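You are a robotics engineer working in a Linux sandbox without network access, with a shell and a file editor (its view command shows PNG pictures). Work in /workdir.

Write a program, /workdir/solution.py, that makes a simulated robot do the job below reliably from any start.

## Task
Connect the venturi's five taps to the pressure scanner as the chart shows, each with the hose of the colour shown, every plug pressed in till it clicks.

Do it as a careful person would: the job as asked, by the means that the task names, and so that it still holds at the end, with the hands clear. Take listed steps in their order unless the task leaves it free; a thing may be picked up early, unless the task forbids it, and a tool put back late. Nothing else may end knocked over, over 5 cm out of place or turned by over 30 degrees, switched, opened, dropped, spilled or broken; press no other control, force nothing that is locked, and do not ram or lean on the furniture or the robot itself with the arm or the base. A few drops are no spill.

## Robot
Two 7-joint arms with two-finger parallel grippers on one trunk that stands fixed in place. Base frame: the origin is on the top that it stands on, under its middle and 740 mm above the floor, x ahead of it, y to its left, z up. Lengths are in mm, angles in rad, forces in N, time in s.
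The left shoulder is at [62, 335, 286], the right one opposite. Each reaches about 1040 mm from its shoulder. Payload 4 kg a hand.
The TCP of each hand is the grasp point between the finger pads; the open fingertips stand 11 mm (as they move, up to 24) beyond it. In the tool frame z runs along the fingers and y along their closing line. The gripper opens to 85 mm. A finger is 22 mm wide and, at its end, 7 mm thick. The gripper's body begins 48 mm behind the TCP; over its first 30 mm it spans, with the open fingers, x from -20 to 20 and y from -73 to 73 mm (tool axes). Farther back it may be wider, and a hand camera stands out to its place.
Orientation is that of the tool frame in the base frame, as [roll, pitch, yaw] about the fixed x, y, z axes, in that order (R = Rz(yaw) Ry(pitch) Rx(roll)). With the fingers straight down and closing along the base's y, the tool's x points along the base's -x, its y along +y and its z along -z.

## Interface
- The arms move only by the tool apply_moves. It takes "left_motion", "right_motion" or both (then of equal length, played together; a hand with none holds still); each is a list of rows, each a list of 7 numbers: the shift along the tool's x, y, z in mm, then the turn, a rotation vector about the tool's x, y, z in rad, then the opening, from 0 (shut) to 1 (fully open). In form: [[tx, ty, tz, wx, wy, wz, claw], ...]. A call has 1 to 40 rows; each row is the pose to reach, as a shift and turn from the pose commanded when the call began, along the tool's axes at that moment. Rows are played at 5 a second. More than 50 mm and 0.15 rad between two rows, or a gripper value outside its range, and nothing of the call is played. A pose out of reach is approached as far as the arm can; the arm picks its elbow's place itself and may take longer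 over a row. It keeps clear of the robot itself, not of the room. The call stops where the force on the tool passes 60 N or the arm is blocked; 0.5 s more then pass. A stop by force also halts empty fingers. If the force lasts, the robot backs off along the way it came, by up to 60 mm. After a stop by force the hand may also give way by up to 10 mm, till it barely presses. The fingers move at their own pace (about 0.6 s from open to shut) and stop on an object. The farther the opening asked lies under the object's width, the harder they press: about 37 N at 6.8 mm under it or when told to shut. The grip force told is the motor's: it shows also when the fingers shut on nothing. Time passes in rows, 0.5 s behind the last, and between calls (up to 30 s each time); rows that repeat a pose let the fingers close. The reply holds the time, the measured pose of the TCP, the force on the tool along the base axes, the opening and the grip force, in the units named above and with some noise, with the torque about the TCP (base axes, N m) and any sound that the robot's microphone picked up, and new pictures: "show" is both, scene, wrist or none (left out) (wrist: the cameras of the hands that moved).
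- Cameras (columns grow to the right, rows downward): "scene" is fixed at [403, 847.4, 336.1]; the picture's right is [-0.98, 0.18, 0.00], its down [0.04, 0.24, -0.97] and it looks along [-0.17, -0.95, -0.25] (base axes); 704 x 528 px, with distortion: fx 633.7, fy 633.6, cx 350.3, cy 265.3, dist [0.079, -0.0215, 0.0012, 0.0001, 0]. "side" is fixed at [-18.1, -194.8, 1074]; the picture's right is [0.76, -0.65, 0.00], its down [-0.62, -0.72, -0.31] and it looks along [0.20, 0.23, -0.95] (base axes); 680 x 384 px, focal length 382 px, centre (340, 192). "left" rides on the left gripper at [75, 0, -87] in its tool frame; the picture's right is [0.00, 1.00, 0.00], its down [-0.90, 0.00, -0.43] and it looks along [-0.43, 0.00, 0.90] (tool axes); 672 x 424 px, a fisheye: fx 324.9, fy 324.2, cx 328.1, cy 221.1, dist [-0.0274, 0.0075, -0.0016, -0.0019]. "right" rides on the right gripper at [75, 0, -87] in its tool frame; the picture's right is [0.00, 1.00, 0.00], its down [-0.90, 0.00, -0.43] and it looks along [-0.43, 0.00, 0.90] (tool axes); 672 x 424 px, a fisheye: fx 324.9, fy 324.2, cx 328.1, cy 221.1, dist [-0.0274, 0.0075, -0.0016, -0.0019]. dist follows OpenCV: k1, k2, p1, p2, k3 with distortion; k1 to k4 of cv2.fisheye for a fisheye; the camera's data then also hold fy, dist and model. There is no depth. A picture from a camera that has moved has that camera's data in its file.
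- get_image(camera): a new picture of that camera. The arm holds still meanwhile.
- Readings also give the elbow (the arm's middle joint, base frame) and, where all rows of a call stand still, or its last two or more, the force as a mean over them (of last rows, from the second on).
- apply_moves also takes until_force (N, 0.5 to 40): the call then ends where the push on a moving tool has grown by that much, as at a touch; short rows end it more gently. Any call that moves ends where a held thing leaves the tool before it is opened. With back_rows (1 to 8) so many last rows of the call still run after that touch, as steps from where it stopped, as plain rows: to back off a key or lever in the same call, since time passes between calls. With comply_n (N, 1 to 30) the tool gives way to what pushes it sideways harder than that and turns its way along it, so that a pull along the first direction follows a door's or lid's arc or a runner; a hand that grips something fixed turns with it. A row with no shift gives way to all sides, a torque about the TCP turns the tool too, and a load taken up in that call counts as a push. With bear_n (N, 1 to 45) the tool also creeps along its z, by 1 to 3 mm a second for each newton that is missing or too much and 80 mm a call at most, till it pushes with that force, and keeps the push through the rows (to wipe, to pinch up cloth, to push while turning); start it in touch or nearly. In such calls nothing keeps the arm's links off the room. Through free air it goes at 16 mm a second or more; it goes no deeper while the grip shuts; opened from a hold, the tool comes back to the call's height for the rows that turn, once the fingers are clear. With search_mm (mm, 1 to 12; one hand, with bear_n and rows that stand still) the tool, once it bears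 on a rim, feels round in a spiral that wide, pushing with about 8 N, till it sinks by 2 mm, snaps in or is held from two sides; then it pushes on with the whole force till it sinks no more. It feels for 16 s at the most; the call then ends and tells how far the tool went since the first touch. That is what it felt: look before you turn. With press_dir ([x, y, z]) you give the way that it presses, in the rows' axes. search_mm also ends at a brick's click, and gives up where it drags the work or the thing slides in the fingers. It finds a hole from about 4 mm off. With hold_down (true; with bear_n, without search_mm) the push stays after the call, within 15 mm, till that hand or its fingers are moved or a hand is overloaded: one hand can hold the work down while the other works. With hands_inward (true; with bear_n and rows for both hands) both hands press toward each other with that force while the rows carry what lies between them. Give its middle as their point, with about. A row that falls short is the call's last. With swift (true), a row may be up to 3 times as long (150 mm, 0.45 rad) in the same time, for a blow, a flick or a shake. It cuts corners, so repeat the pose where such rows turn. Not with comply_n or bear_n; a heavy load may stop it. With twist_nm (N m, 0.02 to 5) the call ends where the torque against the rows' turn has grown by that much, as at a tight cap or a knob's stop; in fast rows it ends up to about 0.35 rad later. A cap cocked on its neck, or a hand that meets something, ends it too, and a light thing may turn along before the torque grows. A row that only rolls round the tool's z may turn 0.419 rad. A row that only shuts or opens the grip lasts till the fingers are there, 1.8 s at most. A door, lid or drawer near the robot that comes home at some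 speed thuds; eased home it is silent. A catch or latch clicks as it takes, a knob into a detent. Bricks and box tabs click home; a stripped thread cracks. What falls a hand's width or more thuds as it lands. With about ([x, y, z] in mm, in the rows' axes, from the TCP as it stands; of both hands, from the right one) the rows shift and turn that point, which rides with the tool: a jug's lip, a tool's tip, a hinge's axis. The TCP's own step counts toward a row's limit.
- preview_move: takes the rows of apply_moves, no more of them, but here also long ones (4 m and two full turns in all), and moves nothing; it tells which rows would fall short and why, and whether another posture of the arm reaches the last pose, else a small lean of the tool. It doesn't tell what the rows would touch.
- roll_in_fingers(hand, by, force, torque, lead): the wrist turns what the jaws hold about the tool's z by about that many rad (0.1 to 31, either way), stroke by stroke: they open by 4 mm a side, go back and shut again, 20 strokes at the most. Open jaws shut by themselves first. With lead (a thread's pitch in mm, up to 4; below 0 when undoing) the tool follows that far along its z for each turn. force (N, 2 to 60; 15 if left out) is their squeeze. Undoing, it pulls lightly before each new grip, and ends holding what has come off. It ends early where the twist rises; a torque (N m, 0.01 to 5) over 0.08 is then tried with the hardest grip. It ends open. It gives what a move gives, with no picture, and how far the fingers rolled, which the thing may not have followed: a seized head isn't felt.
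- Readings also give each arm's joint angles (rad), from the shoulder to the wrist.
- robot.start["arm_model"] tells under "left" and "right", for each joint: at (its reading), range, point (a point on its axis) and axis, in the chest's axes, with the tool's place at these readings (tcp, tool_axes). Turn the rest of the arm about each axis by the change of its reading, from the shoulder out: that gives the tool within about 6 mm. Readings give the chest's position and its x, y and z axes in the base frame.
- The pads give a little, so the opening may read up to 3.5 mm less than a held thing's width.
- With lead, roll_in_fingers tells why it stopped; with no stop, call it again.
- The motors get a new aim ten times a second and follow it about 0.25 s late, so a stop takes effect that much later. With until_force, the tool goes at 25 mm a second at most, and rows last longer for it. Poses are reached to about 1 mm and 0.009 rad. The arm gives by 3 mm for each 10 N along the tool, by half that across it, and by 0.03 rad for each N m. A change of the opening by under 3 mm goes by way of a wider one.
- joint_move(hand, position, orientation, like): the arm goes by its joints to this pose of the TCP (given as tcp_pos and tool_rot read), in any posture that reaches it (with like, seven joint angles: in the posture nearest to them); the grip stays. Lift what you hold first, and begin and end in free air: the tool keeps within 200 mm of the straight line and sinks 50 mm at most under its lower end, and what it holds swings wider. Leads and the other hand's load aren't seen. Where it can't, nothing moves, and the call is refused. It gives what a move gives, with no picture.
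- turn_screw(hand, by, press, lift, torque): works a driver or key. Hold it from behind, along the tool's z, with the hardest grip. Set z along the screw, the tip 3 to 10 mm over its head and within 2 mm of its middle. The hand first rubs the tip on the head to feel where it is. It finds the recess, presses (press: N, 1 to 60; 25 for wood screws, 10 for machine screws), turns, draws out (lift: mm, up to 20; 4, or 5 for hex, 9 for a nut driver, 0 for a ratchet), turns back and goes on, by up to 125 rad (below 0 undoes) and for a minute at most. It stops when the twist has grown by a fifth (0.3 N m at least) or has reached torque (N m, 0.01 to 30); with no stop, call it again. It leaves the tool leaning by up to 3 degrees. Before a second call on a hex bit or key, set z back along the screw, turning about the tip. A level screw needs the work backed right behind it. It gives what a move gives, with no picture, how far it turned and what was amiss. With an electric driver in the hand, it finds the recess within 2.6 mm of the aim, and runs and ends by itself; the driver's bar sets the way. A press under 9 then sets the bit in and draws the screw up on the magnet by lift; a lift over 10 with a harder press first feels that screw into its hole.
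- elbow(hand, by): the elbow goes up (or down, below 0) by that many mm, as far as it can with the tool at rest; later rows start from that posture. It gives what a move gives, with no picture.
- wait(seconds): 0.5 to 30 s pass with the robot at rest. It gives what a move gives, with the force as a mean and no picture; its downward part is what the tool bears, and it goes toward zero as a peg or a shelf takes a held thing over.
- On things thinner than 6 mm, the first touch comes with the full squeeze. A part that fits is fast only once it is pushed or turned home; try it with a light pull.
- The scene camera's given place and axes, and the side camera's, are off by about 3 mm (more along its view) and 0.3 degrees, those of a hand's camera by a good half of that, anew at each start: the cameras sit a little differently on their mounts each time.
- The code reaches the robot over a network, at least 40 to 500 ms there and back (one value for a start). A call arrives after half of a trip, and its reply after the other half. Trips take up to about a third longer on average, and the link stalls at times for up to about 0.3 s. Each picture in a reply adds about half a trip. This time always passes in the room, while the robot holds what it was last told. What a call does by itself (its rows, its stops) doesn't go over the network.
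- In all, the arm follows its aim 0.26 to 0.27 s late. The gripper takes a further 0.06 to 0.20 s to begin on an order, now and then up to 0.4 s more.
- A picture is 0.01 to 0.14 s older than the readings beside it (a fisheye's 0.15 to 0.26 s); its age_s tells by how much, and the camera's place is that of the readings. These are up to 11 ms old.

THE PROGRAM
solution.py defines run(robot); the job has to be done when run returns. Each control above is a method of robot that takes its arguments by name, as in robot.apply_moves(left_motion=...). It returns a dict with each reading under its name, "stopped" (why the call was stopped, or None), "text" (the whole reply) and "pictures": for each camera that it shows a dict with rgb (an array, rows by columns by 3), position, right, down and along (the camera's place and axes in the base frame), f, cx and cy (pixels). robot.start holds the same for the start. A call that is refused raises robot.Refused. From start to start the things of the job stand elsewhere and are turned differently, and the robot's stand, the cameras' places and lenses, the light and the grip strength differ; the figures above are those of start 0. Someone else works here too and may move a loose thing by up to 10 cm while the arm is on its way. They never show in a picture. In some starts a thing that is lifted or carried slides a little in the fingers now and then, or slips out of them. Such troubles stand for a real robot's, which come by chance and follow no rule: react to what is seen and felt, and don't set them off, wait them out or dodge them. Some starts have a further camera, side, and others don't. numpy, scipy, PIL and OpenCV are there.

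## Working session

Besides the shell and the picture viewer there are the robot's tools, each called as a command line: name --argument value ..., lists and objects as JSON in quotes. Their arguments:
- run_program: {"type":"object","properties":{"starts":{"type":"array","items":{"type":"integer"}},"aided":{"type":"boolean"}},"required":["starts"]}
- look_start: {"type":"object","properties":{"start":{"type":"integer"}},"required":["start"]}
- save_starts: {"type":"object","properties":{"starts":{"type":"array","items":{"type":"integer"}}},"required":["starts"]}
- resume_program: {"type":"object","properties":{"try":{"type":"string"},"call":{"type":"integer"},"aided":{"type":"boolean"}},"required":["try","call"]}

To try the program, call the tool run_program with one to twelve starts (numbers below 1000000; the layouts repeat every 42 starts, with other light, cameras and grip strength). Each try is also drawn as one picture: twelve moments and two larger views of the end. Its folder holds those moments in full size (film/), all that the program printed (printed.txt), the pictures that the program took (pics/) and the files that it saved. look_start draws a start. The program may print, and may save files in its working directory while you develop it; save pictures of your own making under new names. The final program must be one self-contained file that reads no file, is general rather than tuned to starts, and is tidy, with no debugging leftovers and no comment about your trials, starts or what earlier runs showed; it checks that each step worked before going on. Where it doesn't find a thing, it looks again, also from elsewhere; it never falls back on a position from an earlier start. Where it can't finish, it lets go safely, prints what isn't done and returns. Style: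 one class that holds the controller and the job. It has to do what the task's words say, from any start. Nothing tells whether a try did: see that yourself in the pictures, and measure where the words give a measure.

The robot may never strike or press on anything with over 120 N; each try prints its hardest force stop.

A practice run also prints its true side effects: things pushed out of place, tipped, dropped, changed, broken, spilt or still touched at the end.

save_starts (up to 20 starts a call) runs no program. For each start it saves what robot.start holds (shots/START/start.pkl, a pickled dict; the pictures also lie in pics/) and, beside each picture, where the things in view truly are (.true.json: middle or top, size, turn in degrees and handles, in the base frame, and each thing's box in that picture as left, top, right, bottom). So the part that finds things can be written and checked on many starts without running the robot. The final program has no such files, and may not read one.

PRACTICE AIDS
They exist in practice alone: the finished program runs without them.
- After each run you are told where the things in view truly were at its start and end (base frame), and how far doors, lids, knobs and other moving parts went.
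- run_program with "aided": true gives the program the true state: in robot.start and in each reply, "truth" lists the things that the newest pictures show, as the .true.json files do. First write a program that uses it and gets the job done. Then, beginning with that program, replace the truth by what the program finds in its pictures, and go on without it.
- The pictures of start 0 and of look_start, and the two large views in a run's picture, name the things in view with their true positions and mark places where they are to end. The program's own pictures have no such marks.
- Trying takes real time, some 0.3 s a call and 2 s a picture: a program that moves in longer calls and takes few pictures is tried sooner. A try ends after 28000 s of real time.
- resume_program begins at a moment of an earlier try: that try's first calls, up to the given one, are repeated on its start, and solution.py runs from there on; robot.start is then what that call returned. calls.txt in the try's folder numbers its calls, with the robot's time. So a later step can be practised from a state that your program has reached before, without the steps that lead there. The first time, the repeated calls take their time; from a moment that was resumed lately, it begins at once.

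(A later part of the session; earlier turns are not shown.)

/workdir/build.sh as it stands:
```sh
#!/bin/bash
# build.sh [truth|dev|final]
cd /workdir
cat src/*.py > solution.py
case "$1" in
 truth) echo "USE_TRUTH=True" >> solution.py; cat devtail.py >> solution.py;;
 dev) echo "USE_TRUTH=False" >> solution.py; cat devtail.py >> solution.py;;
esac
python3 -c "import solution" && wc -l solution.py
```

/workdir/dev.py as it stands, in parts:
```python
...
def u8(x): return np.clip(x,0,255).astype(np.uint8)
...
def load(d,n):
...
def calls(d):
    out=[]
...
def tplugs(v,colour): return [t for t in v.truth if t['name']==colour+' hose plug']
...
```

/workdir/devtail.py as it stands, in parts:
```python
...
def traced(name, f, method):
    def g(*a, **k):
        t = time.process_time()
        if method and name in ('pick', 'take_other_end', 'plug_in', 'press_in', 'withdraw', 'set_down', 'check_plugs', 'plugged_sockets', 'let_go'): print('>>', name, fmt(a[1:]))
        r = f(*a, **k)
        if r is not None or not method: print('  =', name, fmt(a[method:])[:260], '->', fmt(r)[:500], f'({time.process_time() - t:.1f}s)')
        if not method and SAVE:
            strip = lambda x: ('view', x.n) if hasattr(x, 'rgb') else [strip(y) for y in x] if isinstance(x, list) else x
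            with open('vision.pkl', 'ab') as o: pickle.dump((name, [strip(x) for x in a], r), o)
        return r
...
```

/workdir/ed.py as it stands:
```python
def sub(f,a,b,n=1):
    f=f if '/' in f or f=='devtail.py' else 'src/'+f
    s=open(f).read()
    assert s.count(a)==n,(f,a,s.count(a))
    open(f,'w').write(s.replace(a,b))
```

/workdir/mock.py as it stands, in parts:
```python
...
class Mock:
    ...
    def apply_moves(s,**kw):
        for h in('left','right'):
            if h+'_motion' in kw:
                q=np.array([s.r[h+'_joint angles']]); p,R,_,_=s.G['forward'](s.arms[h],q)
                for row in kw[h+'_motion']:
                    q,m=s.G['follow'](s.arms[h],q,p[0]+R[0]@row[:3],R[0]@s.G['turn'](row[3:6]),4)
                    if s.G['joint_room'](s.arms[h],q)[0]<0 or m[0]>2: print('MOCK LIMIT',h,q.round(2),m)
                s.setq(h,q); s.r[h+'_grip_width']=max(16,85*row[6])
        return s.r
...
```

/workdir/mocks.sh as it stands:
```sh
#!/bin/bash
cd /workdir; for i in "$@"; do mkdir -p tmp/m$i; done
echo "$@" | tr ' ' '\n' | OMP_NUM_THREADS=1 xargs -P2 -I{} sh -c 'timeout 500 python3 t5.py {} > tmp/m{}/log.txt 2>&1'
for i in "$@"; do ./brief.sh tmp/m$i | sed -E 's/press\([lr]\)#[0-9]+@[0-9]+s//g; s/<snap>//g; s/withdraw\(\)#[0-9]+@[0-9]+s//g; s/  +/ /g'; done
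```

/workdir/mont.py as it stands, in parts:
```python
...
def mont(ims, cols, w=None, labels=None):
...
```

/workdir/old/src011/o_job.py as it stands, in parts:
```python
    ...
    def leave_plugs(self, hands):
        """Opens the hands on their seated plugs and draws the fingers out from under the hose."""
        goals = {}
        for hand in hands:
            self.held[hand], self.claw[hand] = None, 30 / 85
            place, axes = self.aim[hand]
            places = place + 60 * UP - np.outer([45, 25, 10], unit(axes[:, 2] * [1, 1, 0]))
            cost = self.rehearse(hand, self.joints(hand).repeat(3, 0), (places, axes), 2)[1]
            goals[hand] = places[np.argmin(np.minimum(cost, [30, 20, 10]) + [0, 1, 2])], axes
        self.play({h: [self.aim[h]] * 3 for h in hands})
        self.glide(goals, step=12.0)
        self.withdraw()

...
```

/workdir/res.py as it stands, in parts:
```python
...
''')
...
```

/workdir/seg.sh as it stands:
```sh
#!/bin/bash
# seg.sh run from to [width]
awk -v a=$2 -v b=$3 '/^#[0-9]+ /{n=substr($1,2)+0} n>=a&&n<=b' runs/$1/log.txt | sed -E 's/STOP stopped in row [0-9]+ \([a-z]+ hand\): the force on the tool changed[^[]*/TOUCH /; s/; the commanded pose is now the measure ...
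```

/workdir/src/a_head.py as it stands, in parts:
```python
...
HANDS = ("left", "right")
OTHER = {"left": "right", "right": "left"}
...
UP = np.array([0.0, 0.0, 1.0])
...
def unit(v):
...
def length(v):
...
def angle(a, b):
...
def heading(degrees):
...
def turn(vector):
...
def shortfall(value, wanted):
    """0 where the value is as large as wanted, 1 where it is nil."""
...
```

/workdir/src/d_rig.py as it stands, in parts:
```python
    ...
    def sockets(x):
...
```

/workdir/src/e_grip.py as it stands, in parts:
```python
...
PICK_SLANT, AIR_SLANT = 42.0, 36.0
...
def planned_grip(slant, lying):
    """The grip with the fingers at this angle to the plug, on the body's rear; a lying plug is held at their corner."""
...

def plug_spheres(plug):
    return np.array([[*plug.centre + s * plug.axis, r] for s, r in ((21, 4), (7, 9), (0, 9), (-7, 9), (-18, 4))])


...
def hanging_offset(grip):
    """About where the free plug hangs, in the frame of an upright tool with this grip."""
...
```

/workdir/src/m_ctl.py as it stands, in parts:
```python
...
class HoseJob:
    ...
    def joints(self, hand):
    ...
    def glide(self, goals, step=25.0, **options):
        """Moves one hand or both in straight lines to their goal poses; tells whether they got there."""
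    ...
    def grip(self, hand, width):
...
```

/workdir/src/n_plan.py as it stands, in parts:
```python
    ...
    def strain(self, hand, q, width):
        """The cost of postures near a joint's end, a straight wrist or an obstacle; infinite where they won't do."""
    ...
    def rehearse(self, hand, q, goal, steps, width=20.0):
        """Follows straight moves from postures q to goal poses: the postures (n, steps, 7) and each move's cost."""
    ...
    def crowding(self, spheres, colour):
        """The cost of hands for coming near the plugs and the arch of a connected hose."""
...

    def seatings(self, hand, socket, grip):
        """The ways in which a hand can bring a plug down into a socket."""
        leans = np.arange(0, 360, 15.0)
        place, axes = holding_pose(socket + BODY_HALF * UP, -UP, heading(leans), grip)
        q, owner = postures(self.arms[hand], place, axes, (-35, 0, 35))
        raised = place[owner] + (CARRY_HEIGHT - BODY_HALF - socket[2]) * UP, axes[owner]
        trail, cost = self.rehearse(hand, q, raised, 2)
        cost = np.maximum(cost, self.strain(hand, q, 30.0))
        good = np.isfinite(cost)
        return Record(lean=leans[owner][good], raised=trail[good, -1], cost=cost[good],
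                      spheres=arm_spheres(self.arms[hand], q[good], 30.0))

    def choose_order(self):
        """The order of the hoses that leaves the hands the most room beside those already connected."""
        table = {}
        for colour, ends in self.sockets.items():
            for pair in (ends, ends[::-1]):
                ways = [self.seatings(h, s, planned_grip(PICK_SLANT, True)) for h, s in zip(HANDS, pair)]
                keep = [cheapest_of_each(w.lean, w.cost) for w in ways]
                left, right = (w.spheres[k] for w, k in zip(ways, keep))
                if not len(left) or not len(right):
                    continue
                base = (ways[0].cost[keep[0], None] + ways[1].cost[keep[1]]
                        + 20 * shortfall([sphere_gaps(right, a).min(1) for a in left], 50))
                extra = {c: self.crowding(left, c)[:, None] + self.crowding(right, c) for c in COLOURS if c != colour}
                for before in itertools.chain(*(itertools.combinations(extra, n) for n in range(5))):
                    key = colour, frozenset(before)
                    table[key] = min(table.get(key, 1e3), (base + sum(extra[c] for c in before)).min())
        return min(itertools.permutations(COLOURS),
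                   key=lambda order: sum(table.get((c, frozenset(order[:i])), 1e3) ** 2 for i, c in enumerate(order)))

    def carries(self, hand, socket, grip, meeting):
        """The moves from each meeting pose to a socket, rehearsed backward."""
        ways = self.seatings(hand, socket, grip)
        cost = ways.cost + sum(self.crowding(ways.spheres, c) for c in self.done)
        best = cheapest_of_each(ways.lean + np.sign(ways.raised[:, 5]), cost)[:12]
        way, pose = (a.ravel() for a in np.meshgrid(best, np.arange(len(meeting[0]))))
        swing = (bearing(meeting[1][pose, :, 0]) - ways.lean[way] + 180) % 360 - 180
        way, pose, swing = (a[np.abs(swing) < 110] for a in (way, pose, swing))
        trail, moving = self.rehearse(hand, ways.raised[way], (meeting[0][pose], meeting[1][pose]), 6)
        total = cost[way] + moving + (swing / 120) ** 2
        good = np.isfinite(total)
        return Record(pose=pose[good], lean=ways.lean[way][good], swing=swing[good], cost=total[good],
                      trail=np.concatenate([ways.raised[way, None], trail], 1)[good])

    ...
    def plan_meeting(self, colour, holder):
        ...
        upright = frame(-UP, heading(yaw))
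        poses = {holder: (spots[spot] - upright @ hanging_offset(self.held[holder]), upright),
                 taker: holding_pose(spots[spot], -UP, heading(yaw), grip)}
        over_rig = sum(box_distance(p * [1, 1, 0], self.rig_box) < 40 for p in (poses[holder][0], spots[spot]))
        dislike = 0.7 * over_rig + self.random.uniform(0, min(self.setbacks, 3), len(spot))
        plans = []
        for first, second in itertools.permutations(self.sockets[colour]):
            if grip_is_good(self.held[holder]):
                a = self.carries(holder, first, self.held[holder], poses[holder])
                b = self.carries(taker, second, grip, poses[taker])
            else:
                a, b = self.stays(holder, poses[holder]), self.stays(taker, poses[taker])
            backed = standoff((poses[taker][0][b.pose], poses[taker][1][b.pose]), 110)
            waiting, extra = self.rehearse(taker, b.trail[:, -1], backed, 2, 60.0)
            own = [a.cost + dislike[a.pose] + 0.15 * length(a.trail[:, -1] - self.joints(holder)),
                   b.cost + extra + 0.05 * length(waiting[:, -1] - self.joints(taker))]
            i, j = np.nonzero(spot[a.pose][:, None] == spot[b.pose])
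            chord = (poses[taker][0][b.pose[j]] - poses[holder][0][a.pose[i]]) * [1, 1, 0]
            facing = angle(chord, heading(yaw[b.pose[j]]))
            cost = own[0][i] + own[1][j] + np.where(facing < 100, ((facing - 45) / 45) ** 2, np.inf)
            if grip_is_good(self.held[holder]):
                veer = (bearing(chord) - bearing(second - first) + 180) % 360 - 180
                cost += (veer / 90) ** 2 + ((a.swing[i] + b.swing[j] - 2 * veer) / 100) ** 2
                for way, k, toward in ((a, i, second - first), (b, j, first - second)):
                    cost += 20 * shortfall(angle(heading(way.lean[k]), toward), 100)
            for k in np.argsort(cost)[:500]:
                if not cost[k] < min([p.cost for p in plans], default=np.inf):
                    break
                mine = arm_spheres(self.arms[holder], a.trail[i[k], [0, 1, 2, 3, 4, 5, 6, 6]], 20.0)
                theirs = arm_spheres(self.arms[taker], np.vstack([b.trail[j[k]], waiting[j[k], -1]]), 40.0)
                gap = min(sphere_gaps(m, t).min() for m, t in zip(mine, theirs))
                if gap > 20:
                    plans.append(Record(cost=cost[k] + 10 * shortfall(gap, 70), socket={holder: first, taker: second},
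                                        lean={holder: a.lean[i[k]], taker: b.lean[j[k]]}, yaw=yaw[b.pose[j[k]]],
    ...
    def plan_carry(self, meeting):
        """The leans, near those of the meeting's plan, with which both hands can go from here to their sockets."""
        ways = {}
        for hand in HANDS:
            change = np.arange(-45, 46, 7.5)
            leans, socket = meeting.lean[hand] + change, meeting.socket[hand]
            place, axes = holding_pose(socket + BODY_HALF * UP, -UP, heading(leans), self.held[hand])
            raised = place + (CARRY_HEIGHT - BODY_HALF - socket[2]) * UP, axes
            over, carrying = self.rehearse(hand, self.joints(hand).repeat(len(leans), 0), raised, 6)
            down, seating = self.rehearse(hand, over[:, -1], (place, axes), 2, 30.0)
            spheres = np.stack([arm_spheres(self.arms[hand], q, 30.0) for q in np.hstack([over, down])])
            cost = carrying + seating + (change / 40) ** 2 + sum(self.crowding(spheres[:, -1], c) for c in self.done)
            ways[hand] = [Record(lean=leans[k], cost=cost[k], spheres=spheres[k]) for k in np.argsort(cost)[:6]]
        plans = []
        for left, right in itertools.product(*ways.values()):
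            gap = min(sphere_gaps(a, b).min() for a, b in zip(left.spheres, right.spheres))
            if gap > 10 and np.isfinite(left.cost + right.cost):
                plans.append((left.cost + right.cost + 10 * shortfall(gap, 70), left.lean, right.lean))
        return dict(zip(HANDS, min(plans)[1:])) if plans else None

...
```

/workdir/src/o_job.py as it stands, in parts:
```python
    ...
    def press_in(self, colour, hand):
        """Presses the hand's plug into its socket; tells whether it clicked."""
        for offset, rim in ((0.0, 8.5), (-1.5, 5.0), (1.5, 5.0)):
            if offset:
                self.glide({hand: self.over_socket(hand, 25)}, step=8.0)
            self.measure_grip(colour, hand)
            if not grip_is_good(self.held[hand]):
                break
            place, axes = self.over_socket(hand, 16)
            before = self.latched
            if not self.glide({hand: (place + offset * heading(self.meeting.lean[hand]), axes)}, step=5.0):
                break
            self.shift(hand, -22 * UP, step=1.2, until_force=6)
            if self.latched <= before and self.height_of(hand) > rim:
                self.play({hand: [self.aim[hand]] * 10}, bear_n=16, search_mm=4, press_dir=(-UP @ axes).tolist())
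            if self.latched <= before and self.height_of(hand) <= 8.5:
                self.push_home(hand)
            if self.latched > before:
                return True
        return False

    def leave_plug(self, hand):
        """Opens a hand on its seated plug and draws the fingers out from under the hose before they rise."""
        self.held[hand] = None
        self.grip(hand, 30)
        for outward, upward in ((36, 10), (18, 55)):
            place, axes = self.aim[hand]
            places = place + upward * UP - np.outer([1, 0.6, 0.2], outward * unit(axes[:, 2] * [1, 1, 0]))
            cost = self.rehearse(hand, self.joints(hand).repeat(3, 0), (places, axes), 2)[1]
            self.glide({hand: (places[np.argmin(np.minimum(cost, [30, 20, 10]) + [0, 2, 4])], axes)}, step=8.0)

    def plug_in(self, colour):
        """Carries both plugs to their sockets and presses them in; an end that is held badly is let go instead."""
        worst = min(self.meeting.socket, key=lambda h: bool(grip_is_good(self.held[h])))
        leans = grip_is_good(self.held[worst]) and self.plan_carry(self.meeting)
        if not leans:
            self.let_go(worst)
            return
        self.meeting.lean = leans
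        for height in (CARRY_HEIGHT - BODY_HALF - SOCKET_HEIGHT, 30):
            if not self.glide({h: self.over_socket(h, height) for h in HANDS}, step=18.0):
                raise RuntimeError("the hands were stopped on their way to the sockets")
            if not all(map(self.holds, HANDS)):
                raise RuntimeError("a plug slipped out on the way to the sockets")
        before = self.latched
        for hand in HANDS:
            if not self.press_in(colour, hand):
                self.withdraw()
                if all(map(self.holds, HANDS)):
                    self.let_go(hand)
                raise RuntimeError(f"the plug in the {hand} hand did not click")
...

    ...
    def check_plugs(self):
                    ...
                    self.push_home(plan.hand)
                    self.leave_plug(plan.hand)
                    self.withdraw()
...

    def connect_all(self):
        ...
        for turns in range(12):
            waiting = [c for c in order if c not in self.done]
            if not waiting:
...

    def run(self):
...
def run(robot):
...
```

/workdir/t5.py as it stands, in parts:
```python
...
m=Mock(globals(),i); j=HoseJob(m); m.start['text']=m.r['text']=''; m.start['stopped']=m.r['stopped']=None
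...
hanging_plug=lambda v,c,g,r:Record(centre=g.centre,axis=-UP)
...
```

View /workdir/tmp/a.png

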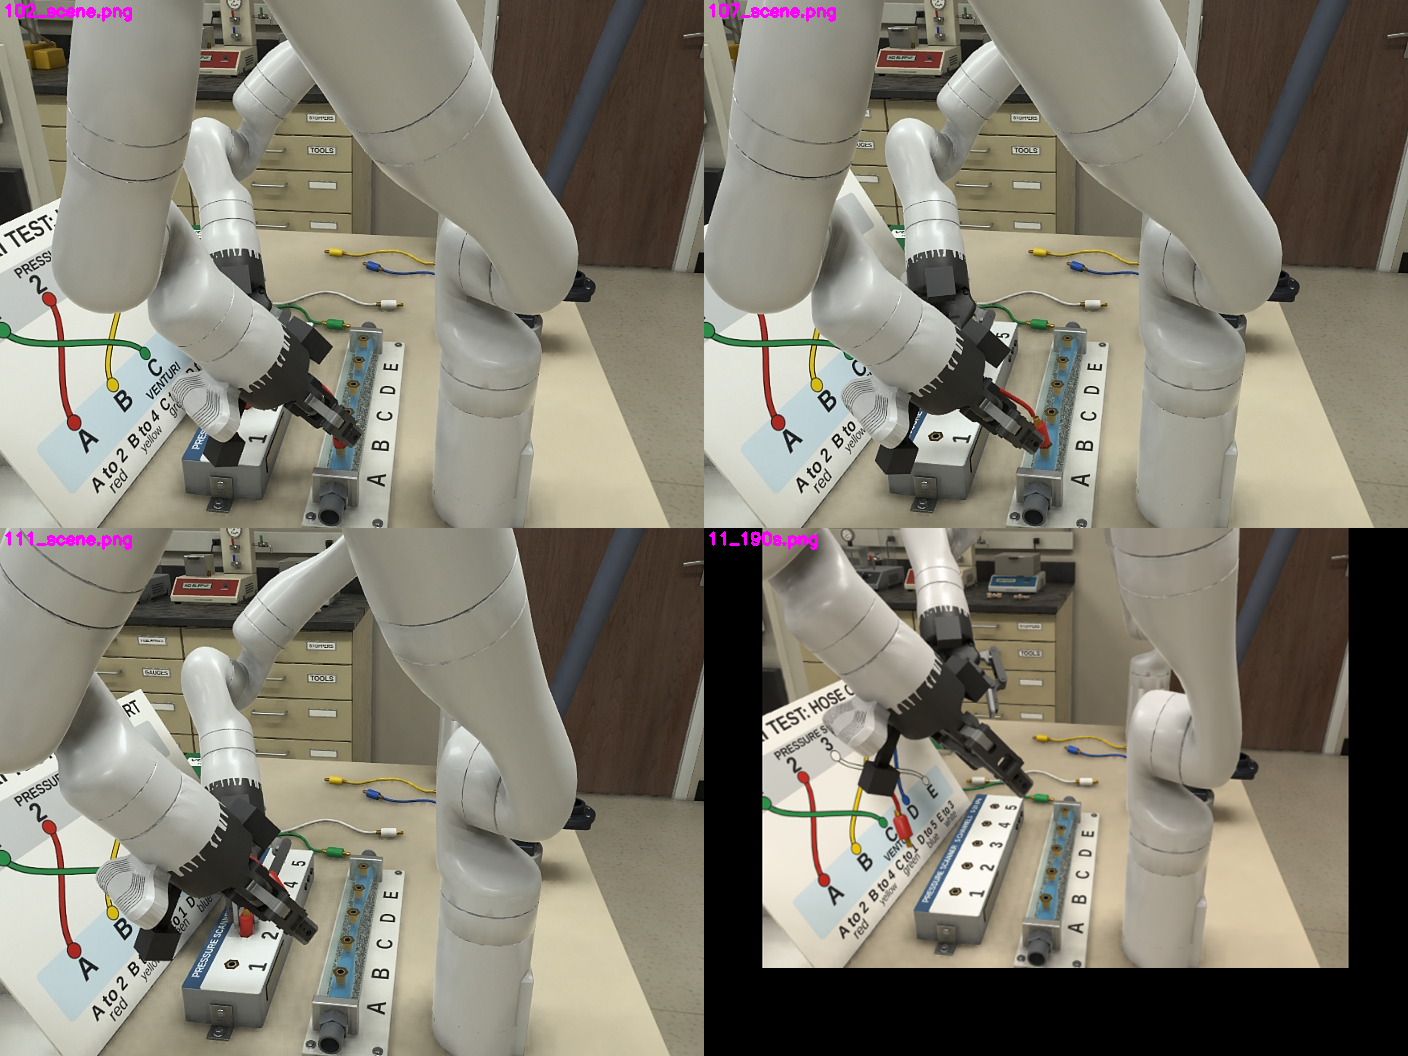

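```bash
cd /workdir && python3 res.py 011_start6 75 '
j.boxes=[chart_box(np.array([436.,216,0]),4)]
j.claw={"left":0,"right":0}
def snap(): j.look("left"); j.look("right"); robot.get_image(camera="scene"); j.count+=1
j.leave_plug("right")
j.grip("left",30)
place,axes=j.aim["left"]
j.shift("left",-75*axes[:,2],step=4.0,until_force=4); snap()
j.claw["left"]=45/85
j.glide({"left":(place+12*UP,axes@turn([0,0,-0.8]))}); snap()
j.shift("left",-75*axes[:,2],step=4.0,until_force=6); snap()
j.withdraw()
'
```

```text
1584 solution.py
```

resume_program --try "runs/011_start6" --call 75 --aided true

```text
start 6: the program ran to its end; ended at 192 s after 18 calls; force stops 0; side effects: none; picture: runs/014_start6/film.png
truly, at the start (base frame, mm): red pressure hose middle [240.0, -162.0, 4.0]; red hose plug middle [125.0, -139.0, 8.0], turned -88.0 degrees; red hose plug middle [352.0, -132.0, 8.0], turned -88.0 degrees; yellow pressure hose middle [193.0, -302.0, 4.0]; yellow hose plug middle [84.0, -259.0, 8.0], turned -98.0 degrees; yellow hose plug middle [309.0, -293.0, 8.0], turned -98.0 degrees; green pressure hose middle [363.0, -40.0, 4.0]; green hose plug middle [256.0, -6.0, 8.0], turned -96.0 degrees; green hose plug middle [483.0, -29.0, 8.0], turned -96.0 degrees; blue pressure hose middle [117.0, -201.0, 4.0]; blue hose plug middle [33.0, -119.0, 8.0], turned -121.0 degrees; blue hose plug middle [228.0, -237.0, 8.0], turned -121.0 degrees; white pressure hose middle [293.0, -99.0, 4.0]; white hose plug middle [177.0, -85.0, 8.0], turned -84.0 degrees; white hose plug middle [404.0, -60.0, 8.0], turned -83.0 degrees; hose chart middle [509.0, 222.0, 133.0], turned -97.0 degrees
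truly, at the end (base frame, mm): red pressure hose middle [281.0, 310.0, 113.0]; red hose plug middle [325.0, 265.0, 56.0], turned 40.0 degrees; red hose plug middle [206.0, 320.0, 58.0], turned -11.0 degrees; yellow pressure hose middle [193.0, -302.0, 4.0]; yellow hose plug middle [84.0, -259.0, 8.0], turned -98.0 degrees; yellow hose plug middle [309.0, -293.0, 8.0], turned -98.0 degrees; green pressure hose middle [363.0, -40.0, 4.0]; green hose plug middle [256.0, -6.0, 8.0], turned -96.0 degrees; green hose plug middle [483.0, -29.0, 8.0], turned -96.0 degrees; blue pressure hose middle [117.0, -201.0, 4.0]; blue hose plug middle [33.0, -119.0, 8.0], turned -121.0 degrees; blue hose plug middle [228.0, -237.0, 8.0], turned -121.0 degrees; white pressure hose middle [293.0, -99.0, 4.0]; white hose plug middle [177.0, -85.0, 8.0], turned -84.0 degrees; white hose plug middle [404.0, -60.0, 8.0], turned -83.0 degrees; hose chart middle [509.0, 222.0, 133.0], turned -97.0 degrees
```

```bash
cd /workdir && ./seg.sh 014_start6 0 200; python3 - <<'EOF'
import glob,cv2
from mont import *
fs=sorted(glob.glob('runs/014_start6/pics/*.png'))
cv2.imwrite('tmp/a.png',mont([cv2.imread(f) for f in fs],3,480,[f.split('/')[-1] for f in fs]))
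EOF
```

```text
#76 173s apply r [331. 245.8 76.2] F[0. 1. 0.] w29.9 
#77 175s apply r [336.2 208.8 72.7] F[ 0. -0. 1.] w29.9 
#78 177s apply r [343. 192. 128.2] F[ 1. -0. 0.] w29.9 
#79 179s apply l [211.3 324. 82.3] F[-0. -0. 0.] w29.8 
#80 180s apply l [214.8 328.4 89.6] F[-2. -1. -2.] w29.8 {'until_force': 4} TOUCH 
#84 183s apply l [212. 322.9 95. ] F[-0. 1. 0.] w45.6 
#88 188s apply l [245. 354.2 153.6] F[ 0. -0. 0.] w45.6 {'until_force': 6} 
>> withdraw []
#92 191s apply l [245. 354.2 250.5] F[ 0. -0. 0.] w45.6 r [343.5 191.7 250.5] F[ 0. -0. 0.] w29.8 
#93 192s apply l [245. 354.1 250.4] F[ 0. -0. 0.] w85.1 r [343.5 191.6 250.4] F[-1. 0. 0.] w85.2 
END [] 0 192.0 60
```

View /workdir/tmp/a.png

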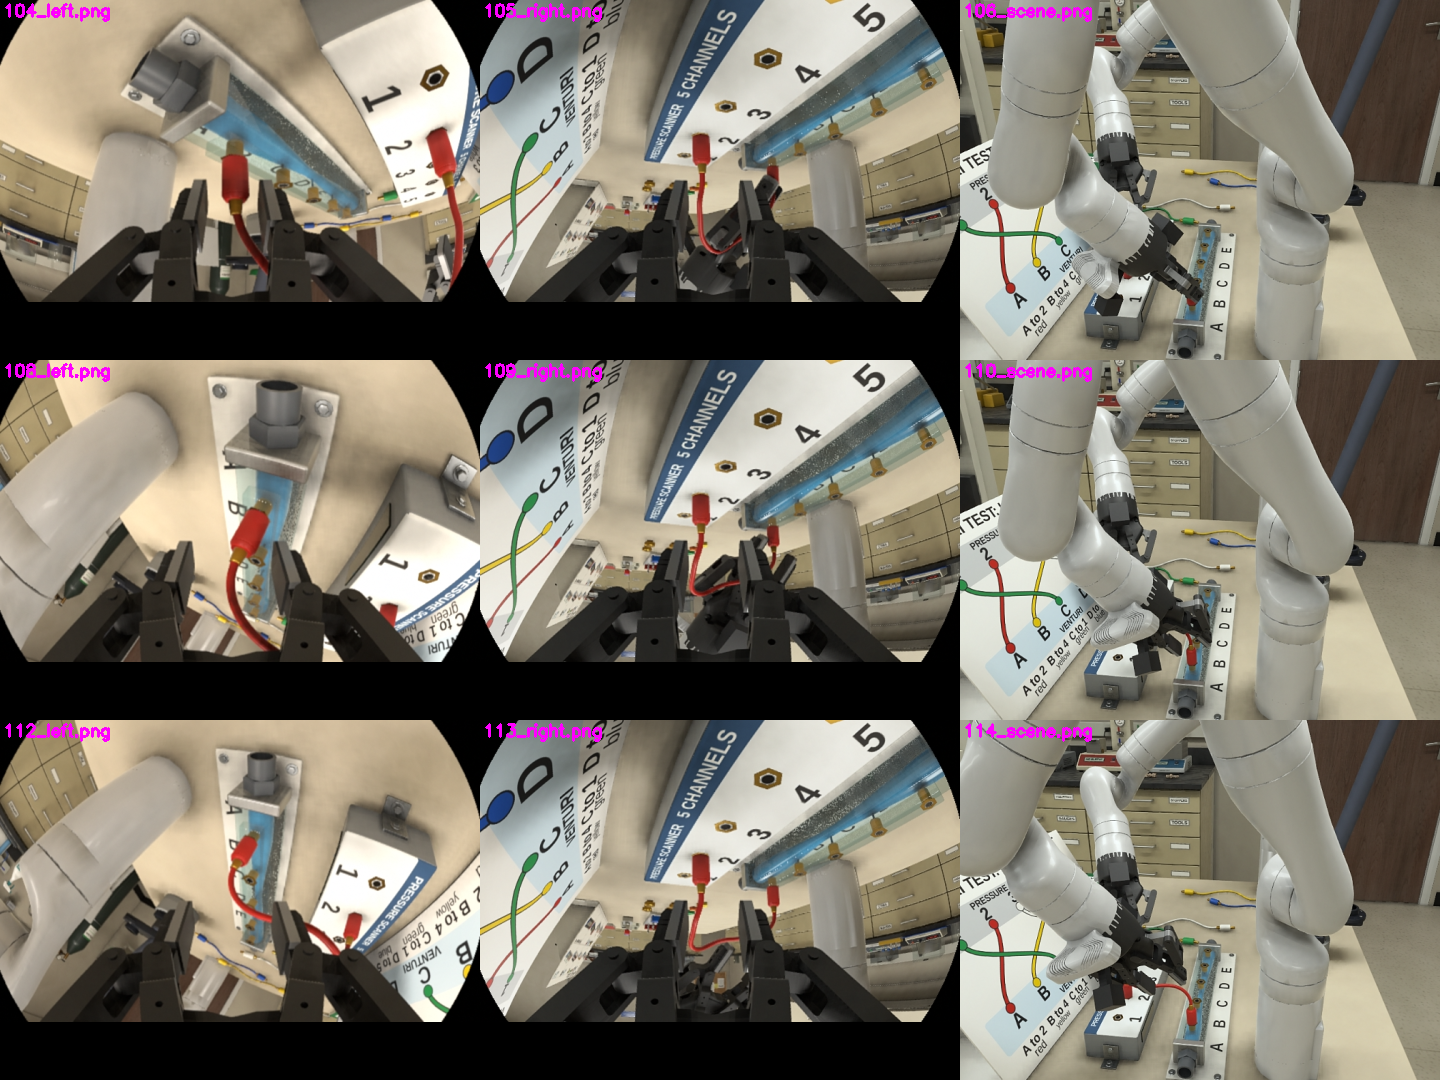

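```bash
cd /workdir && python3 - <<'EOF'
from ed import sub
sub('e_grip.py','''def plug_spheres(''','''def snag_cost(leans, socket, other):
    """The cost of leaning so far toward the hose's other socket that the hose can catch behind a knuckle."""
    return 40 * shortfall(angle(heading(leans), other - socket), 200 - 0.68 * length(other - socket))


def plug_spheres(''')
sub('n_plan.py','''    def seatings(self, hand, socket, grip):
        """The ways in which a hand can bring a plug down into a socket."""''','''    def seatings(self, hand, socket, other, grip):
        """The ways in which a hand can bring a plug down into a socket while its hose leads to the other."""''')
sub('n_plan.py','cost = np.maximum(cost, self.strain(hand, q, 30.0))','cost = np.maximum(cost, self.strain(hand, q, 30.0)) + snag_cost(leans, socket, other)')
sub('n_plan.py','''                ways = [self.seatings(h, s, planned_grip(PICK_SLANT, True)) for h, s in zip(HANDS, pair)]''',
'''                ways = [self.seatings(h, *p, planned_grip(PICK_SLANT, True)) for h, p in zip(HANDS, (pair, pair[::-1]))]''')
sub('n_plan.py','def carries(self, hand, socket, grip, meeting):','def carries(self, hand, socket, other, grip, meeting):')
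sub('n_plan.py','ways = self.seatings(hand, socket, grip)','ways = self.seatings(hand, socket, other, grip)')
sub('n_plan.py','self.carries(holder, first, self','self.carries(holder, first, second, self')
sub('n_plan.py','self.carries(taker, second, grip','self.carries(taker, second, first, grip')
sub('n_plan.py','''                for way, k, toward in ((a, i, second - first), (b, j, first - second)):
                    cost += 20 * shortfall(angle(heading(way.lean[k]), toward), 100)
''','')
sub('n_plan.py','''            cost = carrying + seating + (change / 40) ** 2 + sum(self.crowding(spheres[:, -1], c) for c in self.done)
''','''            cost = (carrying + seating + (change / 40) ** 2 + snag_cost(leans, socket, meeting.socket[OTHER[hand]])
                    + sum(self.crowding(spheres[:, -1], c) for c in self.done))
''')
s=open('src/o_job.py').read()
a,b=s.index('    def leave_plug'),s.index('    def plug_in')
s=s[:a]+'''    def leave_plug(self, colour, hand):
        """Opens a hand on its seated plug and draws it back. If the hose has caught on a knuckle, rolls it off."""
        self.held[hand] = None
        self.grip(hand, 30)
        place, axes = self.aim[hand]
        side = np.sign((np.mean(self.sockets[colour], 0) - place) @ axes[:, 1])
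        places = place + 60 * UP - np.outer([45, 25, 10], unit(axes[:, 2] * [1, 1, 0]))
        for roll in (0.0, 0.5, 0.8, 1.1):
            rolled = axes @ turn(-side * roll * UP)
            cost = self.rehearse(hand, self.joints(hand).repeat(3, 0), (places, rolled), 2)[1]
            if roll and np.isinf(cost).all():
                return
            if roll:
                self.claw[hand] = 45 / 85
                self.glide({hand: (place + 12 * UP, rolled)}, until_force=10)
            goal = places[np.argmin(np.minimum(cost, [30, 20, 10]) + [0, 1, 2])]
            if self.glide({hand: (goal, rolled)}, step=4.0, until_force=5):
                return

'''+s[b:]
open('src/o_job.py','w').write(s)
sub('o_job.py','''        before = self.latched
        for hand in HANDS:
            if not self.press_in''','''        before, sockets = self.latched, self.meeting.socket
        hands = sorted(HANDS, key=lambda h: snag_cost(leans[h], sockets[h], sockets[OTHER[h]]))
        for hand in hands:
            if not self.press_in''')
sub('o_job.py','''        for hand in HANDS:
            if self.latched < before + 2:''','''        for hand in hands:
            if self.latched < before + 2:''')
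sub('o_job.py','''        for hand in HANDS:
            self.leave_plug(hand)''','''        for hand in hands:
            self.leave_plug(colour, hand)''')
sub('o_job.py','self.leave_plug(plan.hand)','self.leave_plug(colour, plan.hand)')
sub('devtail.py',"'check_plugs', 'plugged_sockets'","'leave_plug', 'check_plugs', 'plugged_sockets'",2)
EOF
./build.sh dev; ./mocks.sh 0 5 9 10; grep -h plan_carry tmp/m{0,5,9,10}/log.txt | sed -E 's/.*socket=//; s/lean=.*->//' | cut -c1-150
```

```text
1598 solution.py
tmp/m0 !!Setback: operands could not be broadcast together with shapes (66,) (24,) !!Not connected: red, yellow, green, blue, white
tmp/m5 !!Setback: operands could not be broadcast together with shapes (66,) (24,) !!Not connected: red, yellow, green, blue, white
tmp/m9 !!Setback: operands could not be broadcast together with shapes (66,) (24,) !!Not connected: red, yellow, green, blue, white
tmp/m10 !!Setback: operands could not be broadcast together with shapes (66,) (24,) !!Not connected: red, yellow, green, blue, white
```

```bash
cd /workdir && python3 - <<'EOF'
from ed import sub
sub('n_plan.py','snag_cost(leans, socket, other)','snag_cost(leans[owner], socket, other)')
EOF
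./build.sh dev; ./mocks.sh 0 5 9 10 | sed -E 's/leave\([lr]\)#[0-9]+@[0-9]+s//g'; cat st1.py | head -30
```

```text
1598 solution.py
tmp/m0 
 pick(red)#31@42s take(l)#50@61s c=0.42 plug(r)#65@73s let(l)#65@73s take(r)#69@73s c=3.66 plug(r)#83@83s let(r)#83@83s take(l)#87@83s c=4.44 plug(r)#101@92s   
 pick(white)#123@100s take(l)#140@113s c=1.01 plug(w)#158@131s   
 pick(yellow)#182@144s take(r)#200@161s c=0.34 plug(y)#214@169s let(r)#214@169s take(l)#218@169s c=2.13 plug(y)#233@179s   
 pick(green)#258@194s take(r)#274@206s c=0.22 plug(g)#288@214s let(r)#288@214s take(l)#292@214s c=0.94 plug(g)#308@226s   
 pick(blue)#331@237s take(l)#348@250s c=3.61 plug(b)#363@260s   check()#380@260s plugged()#380@260s !!All five hoses are connected.
tmp/m5 
 pick(red)#31@43s take(l)#47@53s c=4.81 plug(r)#63@67s   
 pick(white)#85@75s take(l)#102@88s c=0.76 plug(w)#119@104s   
 pick(yellow)#142@114s take(r)#159@129s c=1.97 plug(y)#176@145s   
 pick(green)#199@156s take(l)#216@169s c=0.86 plug(g)#231@179s   
 pick(blue)#254@190s take(r)#268@197s c=0.66 plug(b)#282@205s let(r)#282@205s take(l)#286@205s c=2.12 plug(b)#299@211s   check()#316@211s plugged()#316@211s !!All five hoses are connected.
tmp/m9 
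 pick(red)#31@42s take(l)#50@60s c=4.56 plug(r)#65@71s   
 pick(blue)#87@79s take(r)#102@87s c=0.50 plug(b)#116@96s   
 pick(white)#139@106s take(r)#154@115s c=1.35 plug(w)#171@131s   
 pick(yellow)#194@142s take(r)#212@158s c=3.11 plug(y)#229@175s   
 pick(green)#252@185s !!Setback: the fingers missed the hose 
 pick(green)#270@195s !!Setback: the fingers missed the hose 
 pick(green)#290@208s !!Setback: the fingers missed the hose 
 pick(green)#316@228s !!Setback: the fingers missed the hose 
 pick(green)#344@248s !!Setback: the fingers missed the hose 
 pick(green)#372@268s !!Setback: the fingers missed the hose 
 pick(green)#403@291s !!Setback: the fingers missed the hose 
 pick(green)#421@300s !!Setback: the fingers missed the hose 
 pick(green)#442@315s !!Setback: the fingers missed the hose 
 pick(green)#466@332s !!Setback: the fingers missed the hose 
 pick(green)#493@351s !!Setback: the fingers missed the hose 
 pick(green)#521@372s !!Setback: the fingers missed the hose 
 pick(green)#554@399s !!Setback: the fingers missed the hose 
 pick(green)#573@411s !!Setback: the fingers missed the hose 
 pick(green)#594@427s !!Setback: the fingers missed the hose 
 pick(green)#618@444s !!Setback: the fingers missed the hose 
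 pick(green)#645@464s !!Setback: the fingers missed the hose 
 pick(green)#672@484s !!Setback: the fingers missed the hose 
 pick(green)#703@505s !!Setback: the fingers missed the hose 
 pick(green)#721@515s !!Setback: the fingers missed the hose 
 pick(green)#741@528s !!Setback: the fingers missed the hose 
 pick(green)#765@546s !!Setback: the fingers missed the hose 
 pick(green)#793@566s !!Setback: the fingers missed the hose 
 pick(green)#820@586s !!Setback: the fingers missed the hose 
 pick(green)#852@610s !!Setback: the fingers missed the hose 
 pick(green)#870@621s !!Setback: the fingers missed the hose 
 pick(green)#891@635s !!Setback: the fingers missed the hose 
 pick(green)#915@653s !!Setback: the fingers missed the hose 
 pick(green)#942@672s !!Setback: the fingers missed the hose 
 pick(green)#969@691s !!Setback: the fingers missed the hose 
 pick(green)#1002@715s !!Setback: the fingers missed the hose 
 pick(green)#1020@725s !!Setback: the fingers missed the hose 
 pick(green)#1040@739s !!Setback: the fingers missed the hose 
 pick(green)#1064@755s !!Setback: the fingers missed the hose 
 pick(green)#1093@779s !!Setback: the fingers missed the hose 
 pick(green)#1121@801s !!Setback: the fingers missed the hose 
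 pick(green)#1152@824s !!Setback: the fingers missed the hose 
 pick(green)#1170@833s !!Setback: the fingers missed the hose 
 pick(green)#1190@847s !!Setback: the fingers missed the hose 
 pick(green)#1214@865s !!Setback: the fingers missed the hose 
 pick(green)#1241@884s !!Setback: the fingers missed the hose 
 pick(green)#1267@900s !!Setback: the fingers missed the hose 
 pick(green)#1299@924s !!Setback: the fingers missed the hose 
 pick(green)#1317@934s !!Setback: the fingers missed the hose 
 pick(green)#1338@949s !!Setback: the fingers missed the hose 
 pick(green)#1362@965s !!Setback: the fingers missed the hose 
 pick(green)#1389@985s !!Setback: the fingers missed the hose 
 pick(green)#1416@1004s !!Setback: the fingers missed the hose !!Not connected: green
tmp/m10 
 pick(white)#32@44s take(r)#46@51s c=0.41 plug(w)#61@63s let(r)#61@63s take(l)#65@63s c=0.42 plug(w)#78@69s   
 pick(red)#99@76s take(r)#114@86s c=2.42 plug(r)#127@91s   
 pick(yellow)#149@100s take(r)#165@110s c=1.57 plug(y)#179@119s   
 pick(green)#204@134s take(r)#219@143s c=0.70 plug(g)#234@152s   
 pick(blue)#256@161s take(l)#272@172s c=4.55 plug(b)#287@183s   !!MOCK LIMIT left [[ 0.7 0.88 0. 0.94 -0.13 2.05 -0.19]] [0.] !!MOCK LIMIT left [[ 0.7 0.88 0. 0.94 -0.13 2.05 -0.19]] [0.] !!MOCK LIMIT left [[ 0.7 0.88 0. 0.94 -0.13 2.05 -0.19]] [0.] check()#304@183s plugged()#304@183s !!All five hoses are connected.
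import re,sys,glob,numpy as np
num=lambda s:np.array([float(x) for x in s.split()])
H=[]
for d in sorted(glob.glob(f'runs/{sys.argv[1]}_start*'),key=lambda s:int(s.split('start')[1])):
    L=open(d+'/log.txt').read().split('>> plug_in [')[1:]
    for b in L:
        col=b[:b.index(']')]; b=b.split('>> pick')[0].split('>> inspect')[0]
        m=re.search(r'plan_carry .*?socket=\{(\w+):\[(.*?)\] (\w+):\[(.*?)\]\}.*-> \{left:(\S+) right:(\S+?)\}',b)
        if not m: continue
        s={m[1]:num(m[2]),m[3]:num(m[4])}; le={'left':float(m[5]),'right':float(m[6])}
        o=[]
        for h,k in (('left','right'),('right','left')):
            v=s[k]-s[h]; a=(le[h]-np.degrees(np.arctan2(v[1],v[0]))+180)%360-180
            p=b.split(f'>> press_in [{col} {h}]')
            hs=re.findall(r'height_of \[%s\] -> (\S+)'%h,b)
            o.append(f"{h[0]} {s[h][0]:.0f},{s[h][1]:.0f} lean {le[h]:.0f} rel {a:.0f} h={hs[0] if hs else ''}"); H+=[float(hs[0])] if hs else []
        print(d[9:],col,*o,'POP' if 'pop' in b else '','REACH' if 'out of reach' in b else '',sep=' | ')
print(np.sort(H).round(1))
```

```bash
cd /workdir && python3 - <<'EOF'
from ed import sub
sub('o_job.py','waiting = [c for c in order if c not in self.done]','waiting = [c for c in order if c not in self.done and failures[c] < 3]')
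sub('./mock.py',"max(16,85*row[6])","max(getattr(s,'minw',{}).get(h,16),85*row[6]); row[6]==1 and getattr(s,'minw',{}).pop(h,0)")
sub('./t5.py',"j.run()","""_grip=j.grip; _grasp=j.grasp; m.minw={}; tube=[0]
def grasp(c,p):
    tube[0]=p.hold.index; _grasp(c,p); tube[0]=0
def grip(h,w):
    if tube[0] and w==0: m.minw[h]=6
    _grip(h,w)
j.grasp=grasp; j.grip=grip
j.run()""")
EOF
sed -i "s|s/<snap>//g;|s/<snap>//g; s/leave\\\\([lr]\\\\)#[0-9]+@[0-9]+s//g;|" mocks.sh; ./build.sh dev; ./mocks.sh 9 | head -12
cat > e12.py <<'EOF'
from dev import *
E=[]
for d in sorted(glob.glob(f'runs/{sys.argv[1]}_start*')):
    d=d[5:]
    for name,a,r in calls(d):
        if name!='hanging_plug' or a[3]<100: continue
        v=load(d,a[0][1]); p=hanging_plug(v,a[1],a[2],150)
        h=v.tools[OTHER[v.hand]][0]
        ts=[np.array(t['centre'])+6*UP for t in tplugs(v,a[1]) if length(t['centre']-h)>60]
        e=length(p.centre-ts[0]) if p and ts else None
        if e is None or e>15: print(d,v.n,a[1],'old',r and r.centre,'new',p and (p.centre,round(p.score,2)),'true',ts[:1],'guess',a[2].centre)
        else: E.append((e,p.score,a[1]=='white'))
E=np.array(E); print(len(E),np.percentile(E[:,0],[50,90,100]),np.sort(E[E[:,2]==0,1])[:8],np.sort(E[E[:,2]==1,1])[:8])
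EOF
time python3 e12.py 011
```

```text
1598 solution.py
tmp/m9 
 pick(red)#31@42s take(l)#50@60s c=4.56 plug(r)#65@71s 
 pick(blue)#87@79s take(r)#102@87s c=0.50 plug(b)#116@96s 
 pick(white)#139@106s take(r)#154@115s c=1.35 plug(w)#171@131s 
 pick(yellow)#194@142s take(r)#212@158s c=3.11 plug(y)#229@175s 
 pick(green)#252@185s take(l)#267@195s c=0.76 plug(g)#281@206s let(l)#281@206s take(r)#285@206s c=2.14 plug(g)#301@219s check()#318@219s plugged()#318@219s !!All five hoses are connected.
011_start0 225 yellow old [410.29  89.28 201.69] new (array([412.04,  89.74, 201.31]), np.float32(0.8)) true [array([396.,  87., 206.])] guess [408.22  89.1  202.65]
011_start10 222 yellow old [ 345.48 -179.81  186.5 ] new (array([ 345.63, -179.58,  186.59]), np.float32(0.76)) true [array([ 336., -193.,  182.])] guess [ 343.95 -182.23  185.87]
011_start11 295 green old [293.15 -76.13 206.87] new (array([292.98, -76.22, 206.82]), np.float32(0.68)) true [array([280., -84., 201.])] guess [ 330. -140.  180.]
011_start3 306 green old [ 438.53 -139.31  177.8 ] new (array([ 438.34, -140.95,  177.24]), np.float32(0.77)) true [array([ 441., -126.,  183.])] guess [ 438.99 -138.5   178.13]
011_start4 167 yellow old [ 233.5  -145.44  182.  ] new (array([ 234.19, -145.02,  182.28]), np.float32(0.73)) true [array([ 220., -153.,  178.])] guess [ 240. -110.  180.]
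011_start4 169 yellow old [ 236.3  -143.6   183.19] new (array([ 236.76, -143.33,  183.36]), np.float32(0.73)) true [array([ 220., -153.,  178.])] guess [ 233.5  -145.44  182.  ]
011_start4 342 red old None new None true [array([542.,  -9., 189.])] guess [400. -90. 180.]
011_start4 351 red old None new None true [array([542., -10., 188.])] guess [400. -90. 180.]
011_start4 361 red old None new None true [array([473., -58., 188.])] guess [ 330. -140.  180.]
011_start4 370 red old None new None true [array([542.,  -9., 188.])] guess [400. -90. 180.]
011_start4 380 red old None new None true [array([474., -58., 188.])] guess [ 330. -140.  180.]
011_start5 412 yellow old [   2.25 -137.78  277.54] new None true [array([ 67., -91., 206.])] guess [ 240. -110.  180.]
011_start5 414 yellow old [ -67.53 -175.03  274.83] new None true [array([ 67., -91., 206.])] guess [   2.25 -137.78  277.54]
011_start5 416 yellow old [-184.15 -233.26  264.78] new None true [array([ 67., -91., 206.])] guess [ -67.53 -175.03  274.83]
011_start5 418 yellow old [-270.08 -276.9   260.88] new None true [array([ 67., -91., 206.])] guess [-184.15 -233.26  264.78]
011_start5 420 yellow old [-339.27 -311.59  258.77] new None true [array([ 67., -91., 206.])] guess [-270.08 -276.9   260.88]
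011_start5 422 yellow old [-425.02 -351.39  254.66] new None true [array([ 67., -91., 206.])] guess [-339.27 -311.59  258.77]
011_start5 424 yellow old [-529.8  -401.75  251.97] new None true [array([ 67., -91., 206.])] guess [-425.02 -351.39  254.66]
011_start5 426 yellow old [-540.87 -410.3   251.28] new None true [array([ 67., -91., 206.])] guess [-529.8  -401.75  251.97]
011_start5 436 yellow old None new None true [array([  75., -156.,  205.])] guess [ 240. -110.  180.]
011_start5 438 yellow old [  38.75 -187.88  198.28] new (array([  28.4 , -196.94,  195.44]), np.float32(0.65)) true [array([  72., -162.,  206.])] guess [ 240. -110.  180.]
011_start5 440 yellow old [ -77.79 -294.41  177.09] new None true [array([  78., -173.,  206.])] guess [  38.75 -187.88  198.28]
011_start5 442 yellow old [ -13.36 -229.54  192.24] new (array([   4.98, -214.4 ,  193.74]), np.float32(0.61)) true [array([  71., -164.,  207.])] guess [ -77.79 -294.41  177.09]
011_start5 444 yellow old [  -9.1  -230.17  191.76] new (array([   4.3 , -218.66,  194.15]), np.float32(0.59)) true [array([  73., -164.,  206.])] guess [ -13.36 -229.54  192.24]
011_start5 510 yellow old [257.85 -89.14 241.3 ] new None true [array([ 274., -114.,  190.])] guess [400. -90. 180.]
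011_start5 512 yellow old [223.05 -68.57 235.38] new None true [array([ 274., -114.,  190.])] guess [257.85 -89.14 241.3 ]
011_start5 514 yellow old [231.04 -73.29 236.4 ] new None true [array([ 274., -114.,  190.])] guess [223.05 -68.57 235.38]
011_start5 522 yellow old [273.9  -96.53 240.69] new None true [array([ 275., -112.,  190.])] guess [400. -90. 180.]
011_start5 524 yellow old [174.15 -40.5  228.43] new None true [array([ 274., -113.,  191.])] guess [273.9  -96.53 240.69]
011_start5 526 yellow old [178.66 -43.27 228.76] new None true [array([ 274., -113.,  191.])] guess [174.15 -40.5  228.43]
011_start5 534 yellow old [ 156.25 -115.93  234.13] new None true [array([ 214., -168.,  188.])] guess [ 330. -140.  180.]
011_start6 161 yellow old [287.03 -49.8  169.44] new (array([287.22, -49.35, 169.64]), np.float32(0.75)) true [array([280., -64., 164.])] guess [285.88 -53.07 168.3 ]
011_start7 224 green old [ 417.79 -122.06  176.21] new (array([ 418.01, -122.14,  176.12]), np.float32(0.67)) true [array([ 399., -116.,  183.])] guess [400. -90. 180.]
011_start7 226 green old [ 416.36 -121.52  176.4 ] new (array([ 416.99, -121.74,  176.16]), np.float32(0.68)) true [array([ 399., -116.,  183.])] guess [ 417.79 -122.06  176.21]
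011_start9 153 yellow old [ 209.89 -150.55  178.04] new (array([ 210.04, -150.47,  178.11]), np.float32(0.74)) true [array([ 197., -158.,  174.])] guess [ 206.01 -153.02  176.66]
122 [ 3.78 11.35 14.53] [0.6  0.61 0.61 0.67 0.68 0.71 0.72 0.72] [0.59 0.59 0.6  0.6  0.63 0.64 0.64 0.66]
real	0m58.334s
user	1m12.708s
sys	0m4.702s
```

```bash
cd /workdir && cat > e13.py <<'EOF'
from dev import *
ims=[];labs=[]
for d in sorted(glob.glob(f'runs/{sys.argv[1]}_start*')):
    d=d[5:]; last={}; prev=None
    for name,a,r in calls(d):
        if name=='held_plug' and r: last=r
        if name=='hanging_plug' and a[3]>100 and prev!='hanging_plug':
            v=load(d,a[0][1]); h,R,_=v.tools[OTHER[v.hand]]
            ts=[np.array(t['centre'])+6*UP for t in tplugs(v,a[1]) if length(t['centre']-h)>60]
            if ts:
                o=(ts[0]-h)@R; sl=np.degrees(np.arctan2(last.axis[0],last.axis[2]))
                if length(o-hanging_offset(last))>60:
                    print(d,v.n,a[1],round(sl),o.round(),hanging_offset(last).round())
                if length(o-hanging_offset(last))>100 and len(ims)<8: ims.append(u8(v.rgb)[...,::-1]); labs.append(f'{d} {v.n}')
        prev=name
cv2.imwrite('tmp/a.png',mont(ims[::2]+ims[-1:]+ims[-3:-2],2,672,labs[::2]+labs[-1:]+labs[-3:-2]))
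EOF
python3 e13.py 011
```

```text
011_start0 78 red 35 [-53. -76. 155.] [-95.   0. 166.]
011_start0 141 white 42 [-86. -66. 178.] [-95.   0. 169.]
011_start0 223 yellow 36 [-77. -60. 141.] [-95.   0. 167.]
011_start10 156 white 37 [-60.  72. 161.] [-95.   0. 167.]
011_start10 337 blue 44 [-106.   60.  171.] [-95.   0. 170.]
011_start11 295 green 36 [-58.  66. 146.] [-95.   0. 167.]
011_start2 81 red 37 [-53. -69. 173.] [-95.   0. 167.]
011_start4 272 blue 43 [-98.  62. 174.] [-95.   0. 169.]
011_start4 338 red 20 [ 61.  53. 153.] [-95.   0. 162.]
011_start4 347 red 18 [ 59.  52. 154.] [-95.   0. 162.]
011_start4 357 red 18 [ 72.  61. 148.] [-95.   0. 162.]
011_start4 366 red 18 [ 60.  51. 154.] [-95.   0. 162.]
011_start4 376 red 18 [ 70.  60. 150.] [-95.   0. 162.]
011_start4 390 red 15 [ 62.  54. 154.] [-95.   0. 161.]
011_start5 56 red 43 [-91. -65. 177.] [-95.   0. 169.]
011_start5 155 yellow 44 [-88. -65. 174.] [-95.   0. 170.]
011_start5 412 yellow 45 [ 78. -17. 144.] [-95.   0. 170.]
011_start5 436 yellow 44 [ 76. -11. 145.] [-95.   0. 170.]
011_start5 510 yellow 89 [ 22. -49. 184.] [-95.   0. 194.]
011_start5 522 yellow 90 [ 23. -47. 185.] [-95.   0. 195.]
011_start5 534 yellow 90 [ 13. -51. 187.] [-95.   0. 195.]
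011_start7 56 red 43 [-96. -61. 175.] [-95.   0. 169.]
011_start8 58 red 43 [-84. -67. 178.] [-95.   0. 169.]
011_start8 116 white 42 [-97. -60. 173.] [-95.   0. 169.]
011_start8 182 yellow 38 [-60. -67. 162.] [-95.   0. 167.]
011_start8 317 blue 36 [-51. -70. 158.] [-95.   0. 167.]
011_start9 151 yellow 44 [-89. -64. 176.] [-95.   0. 170.]
```

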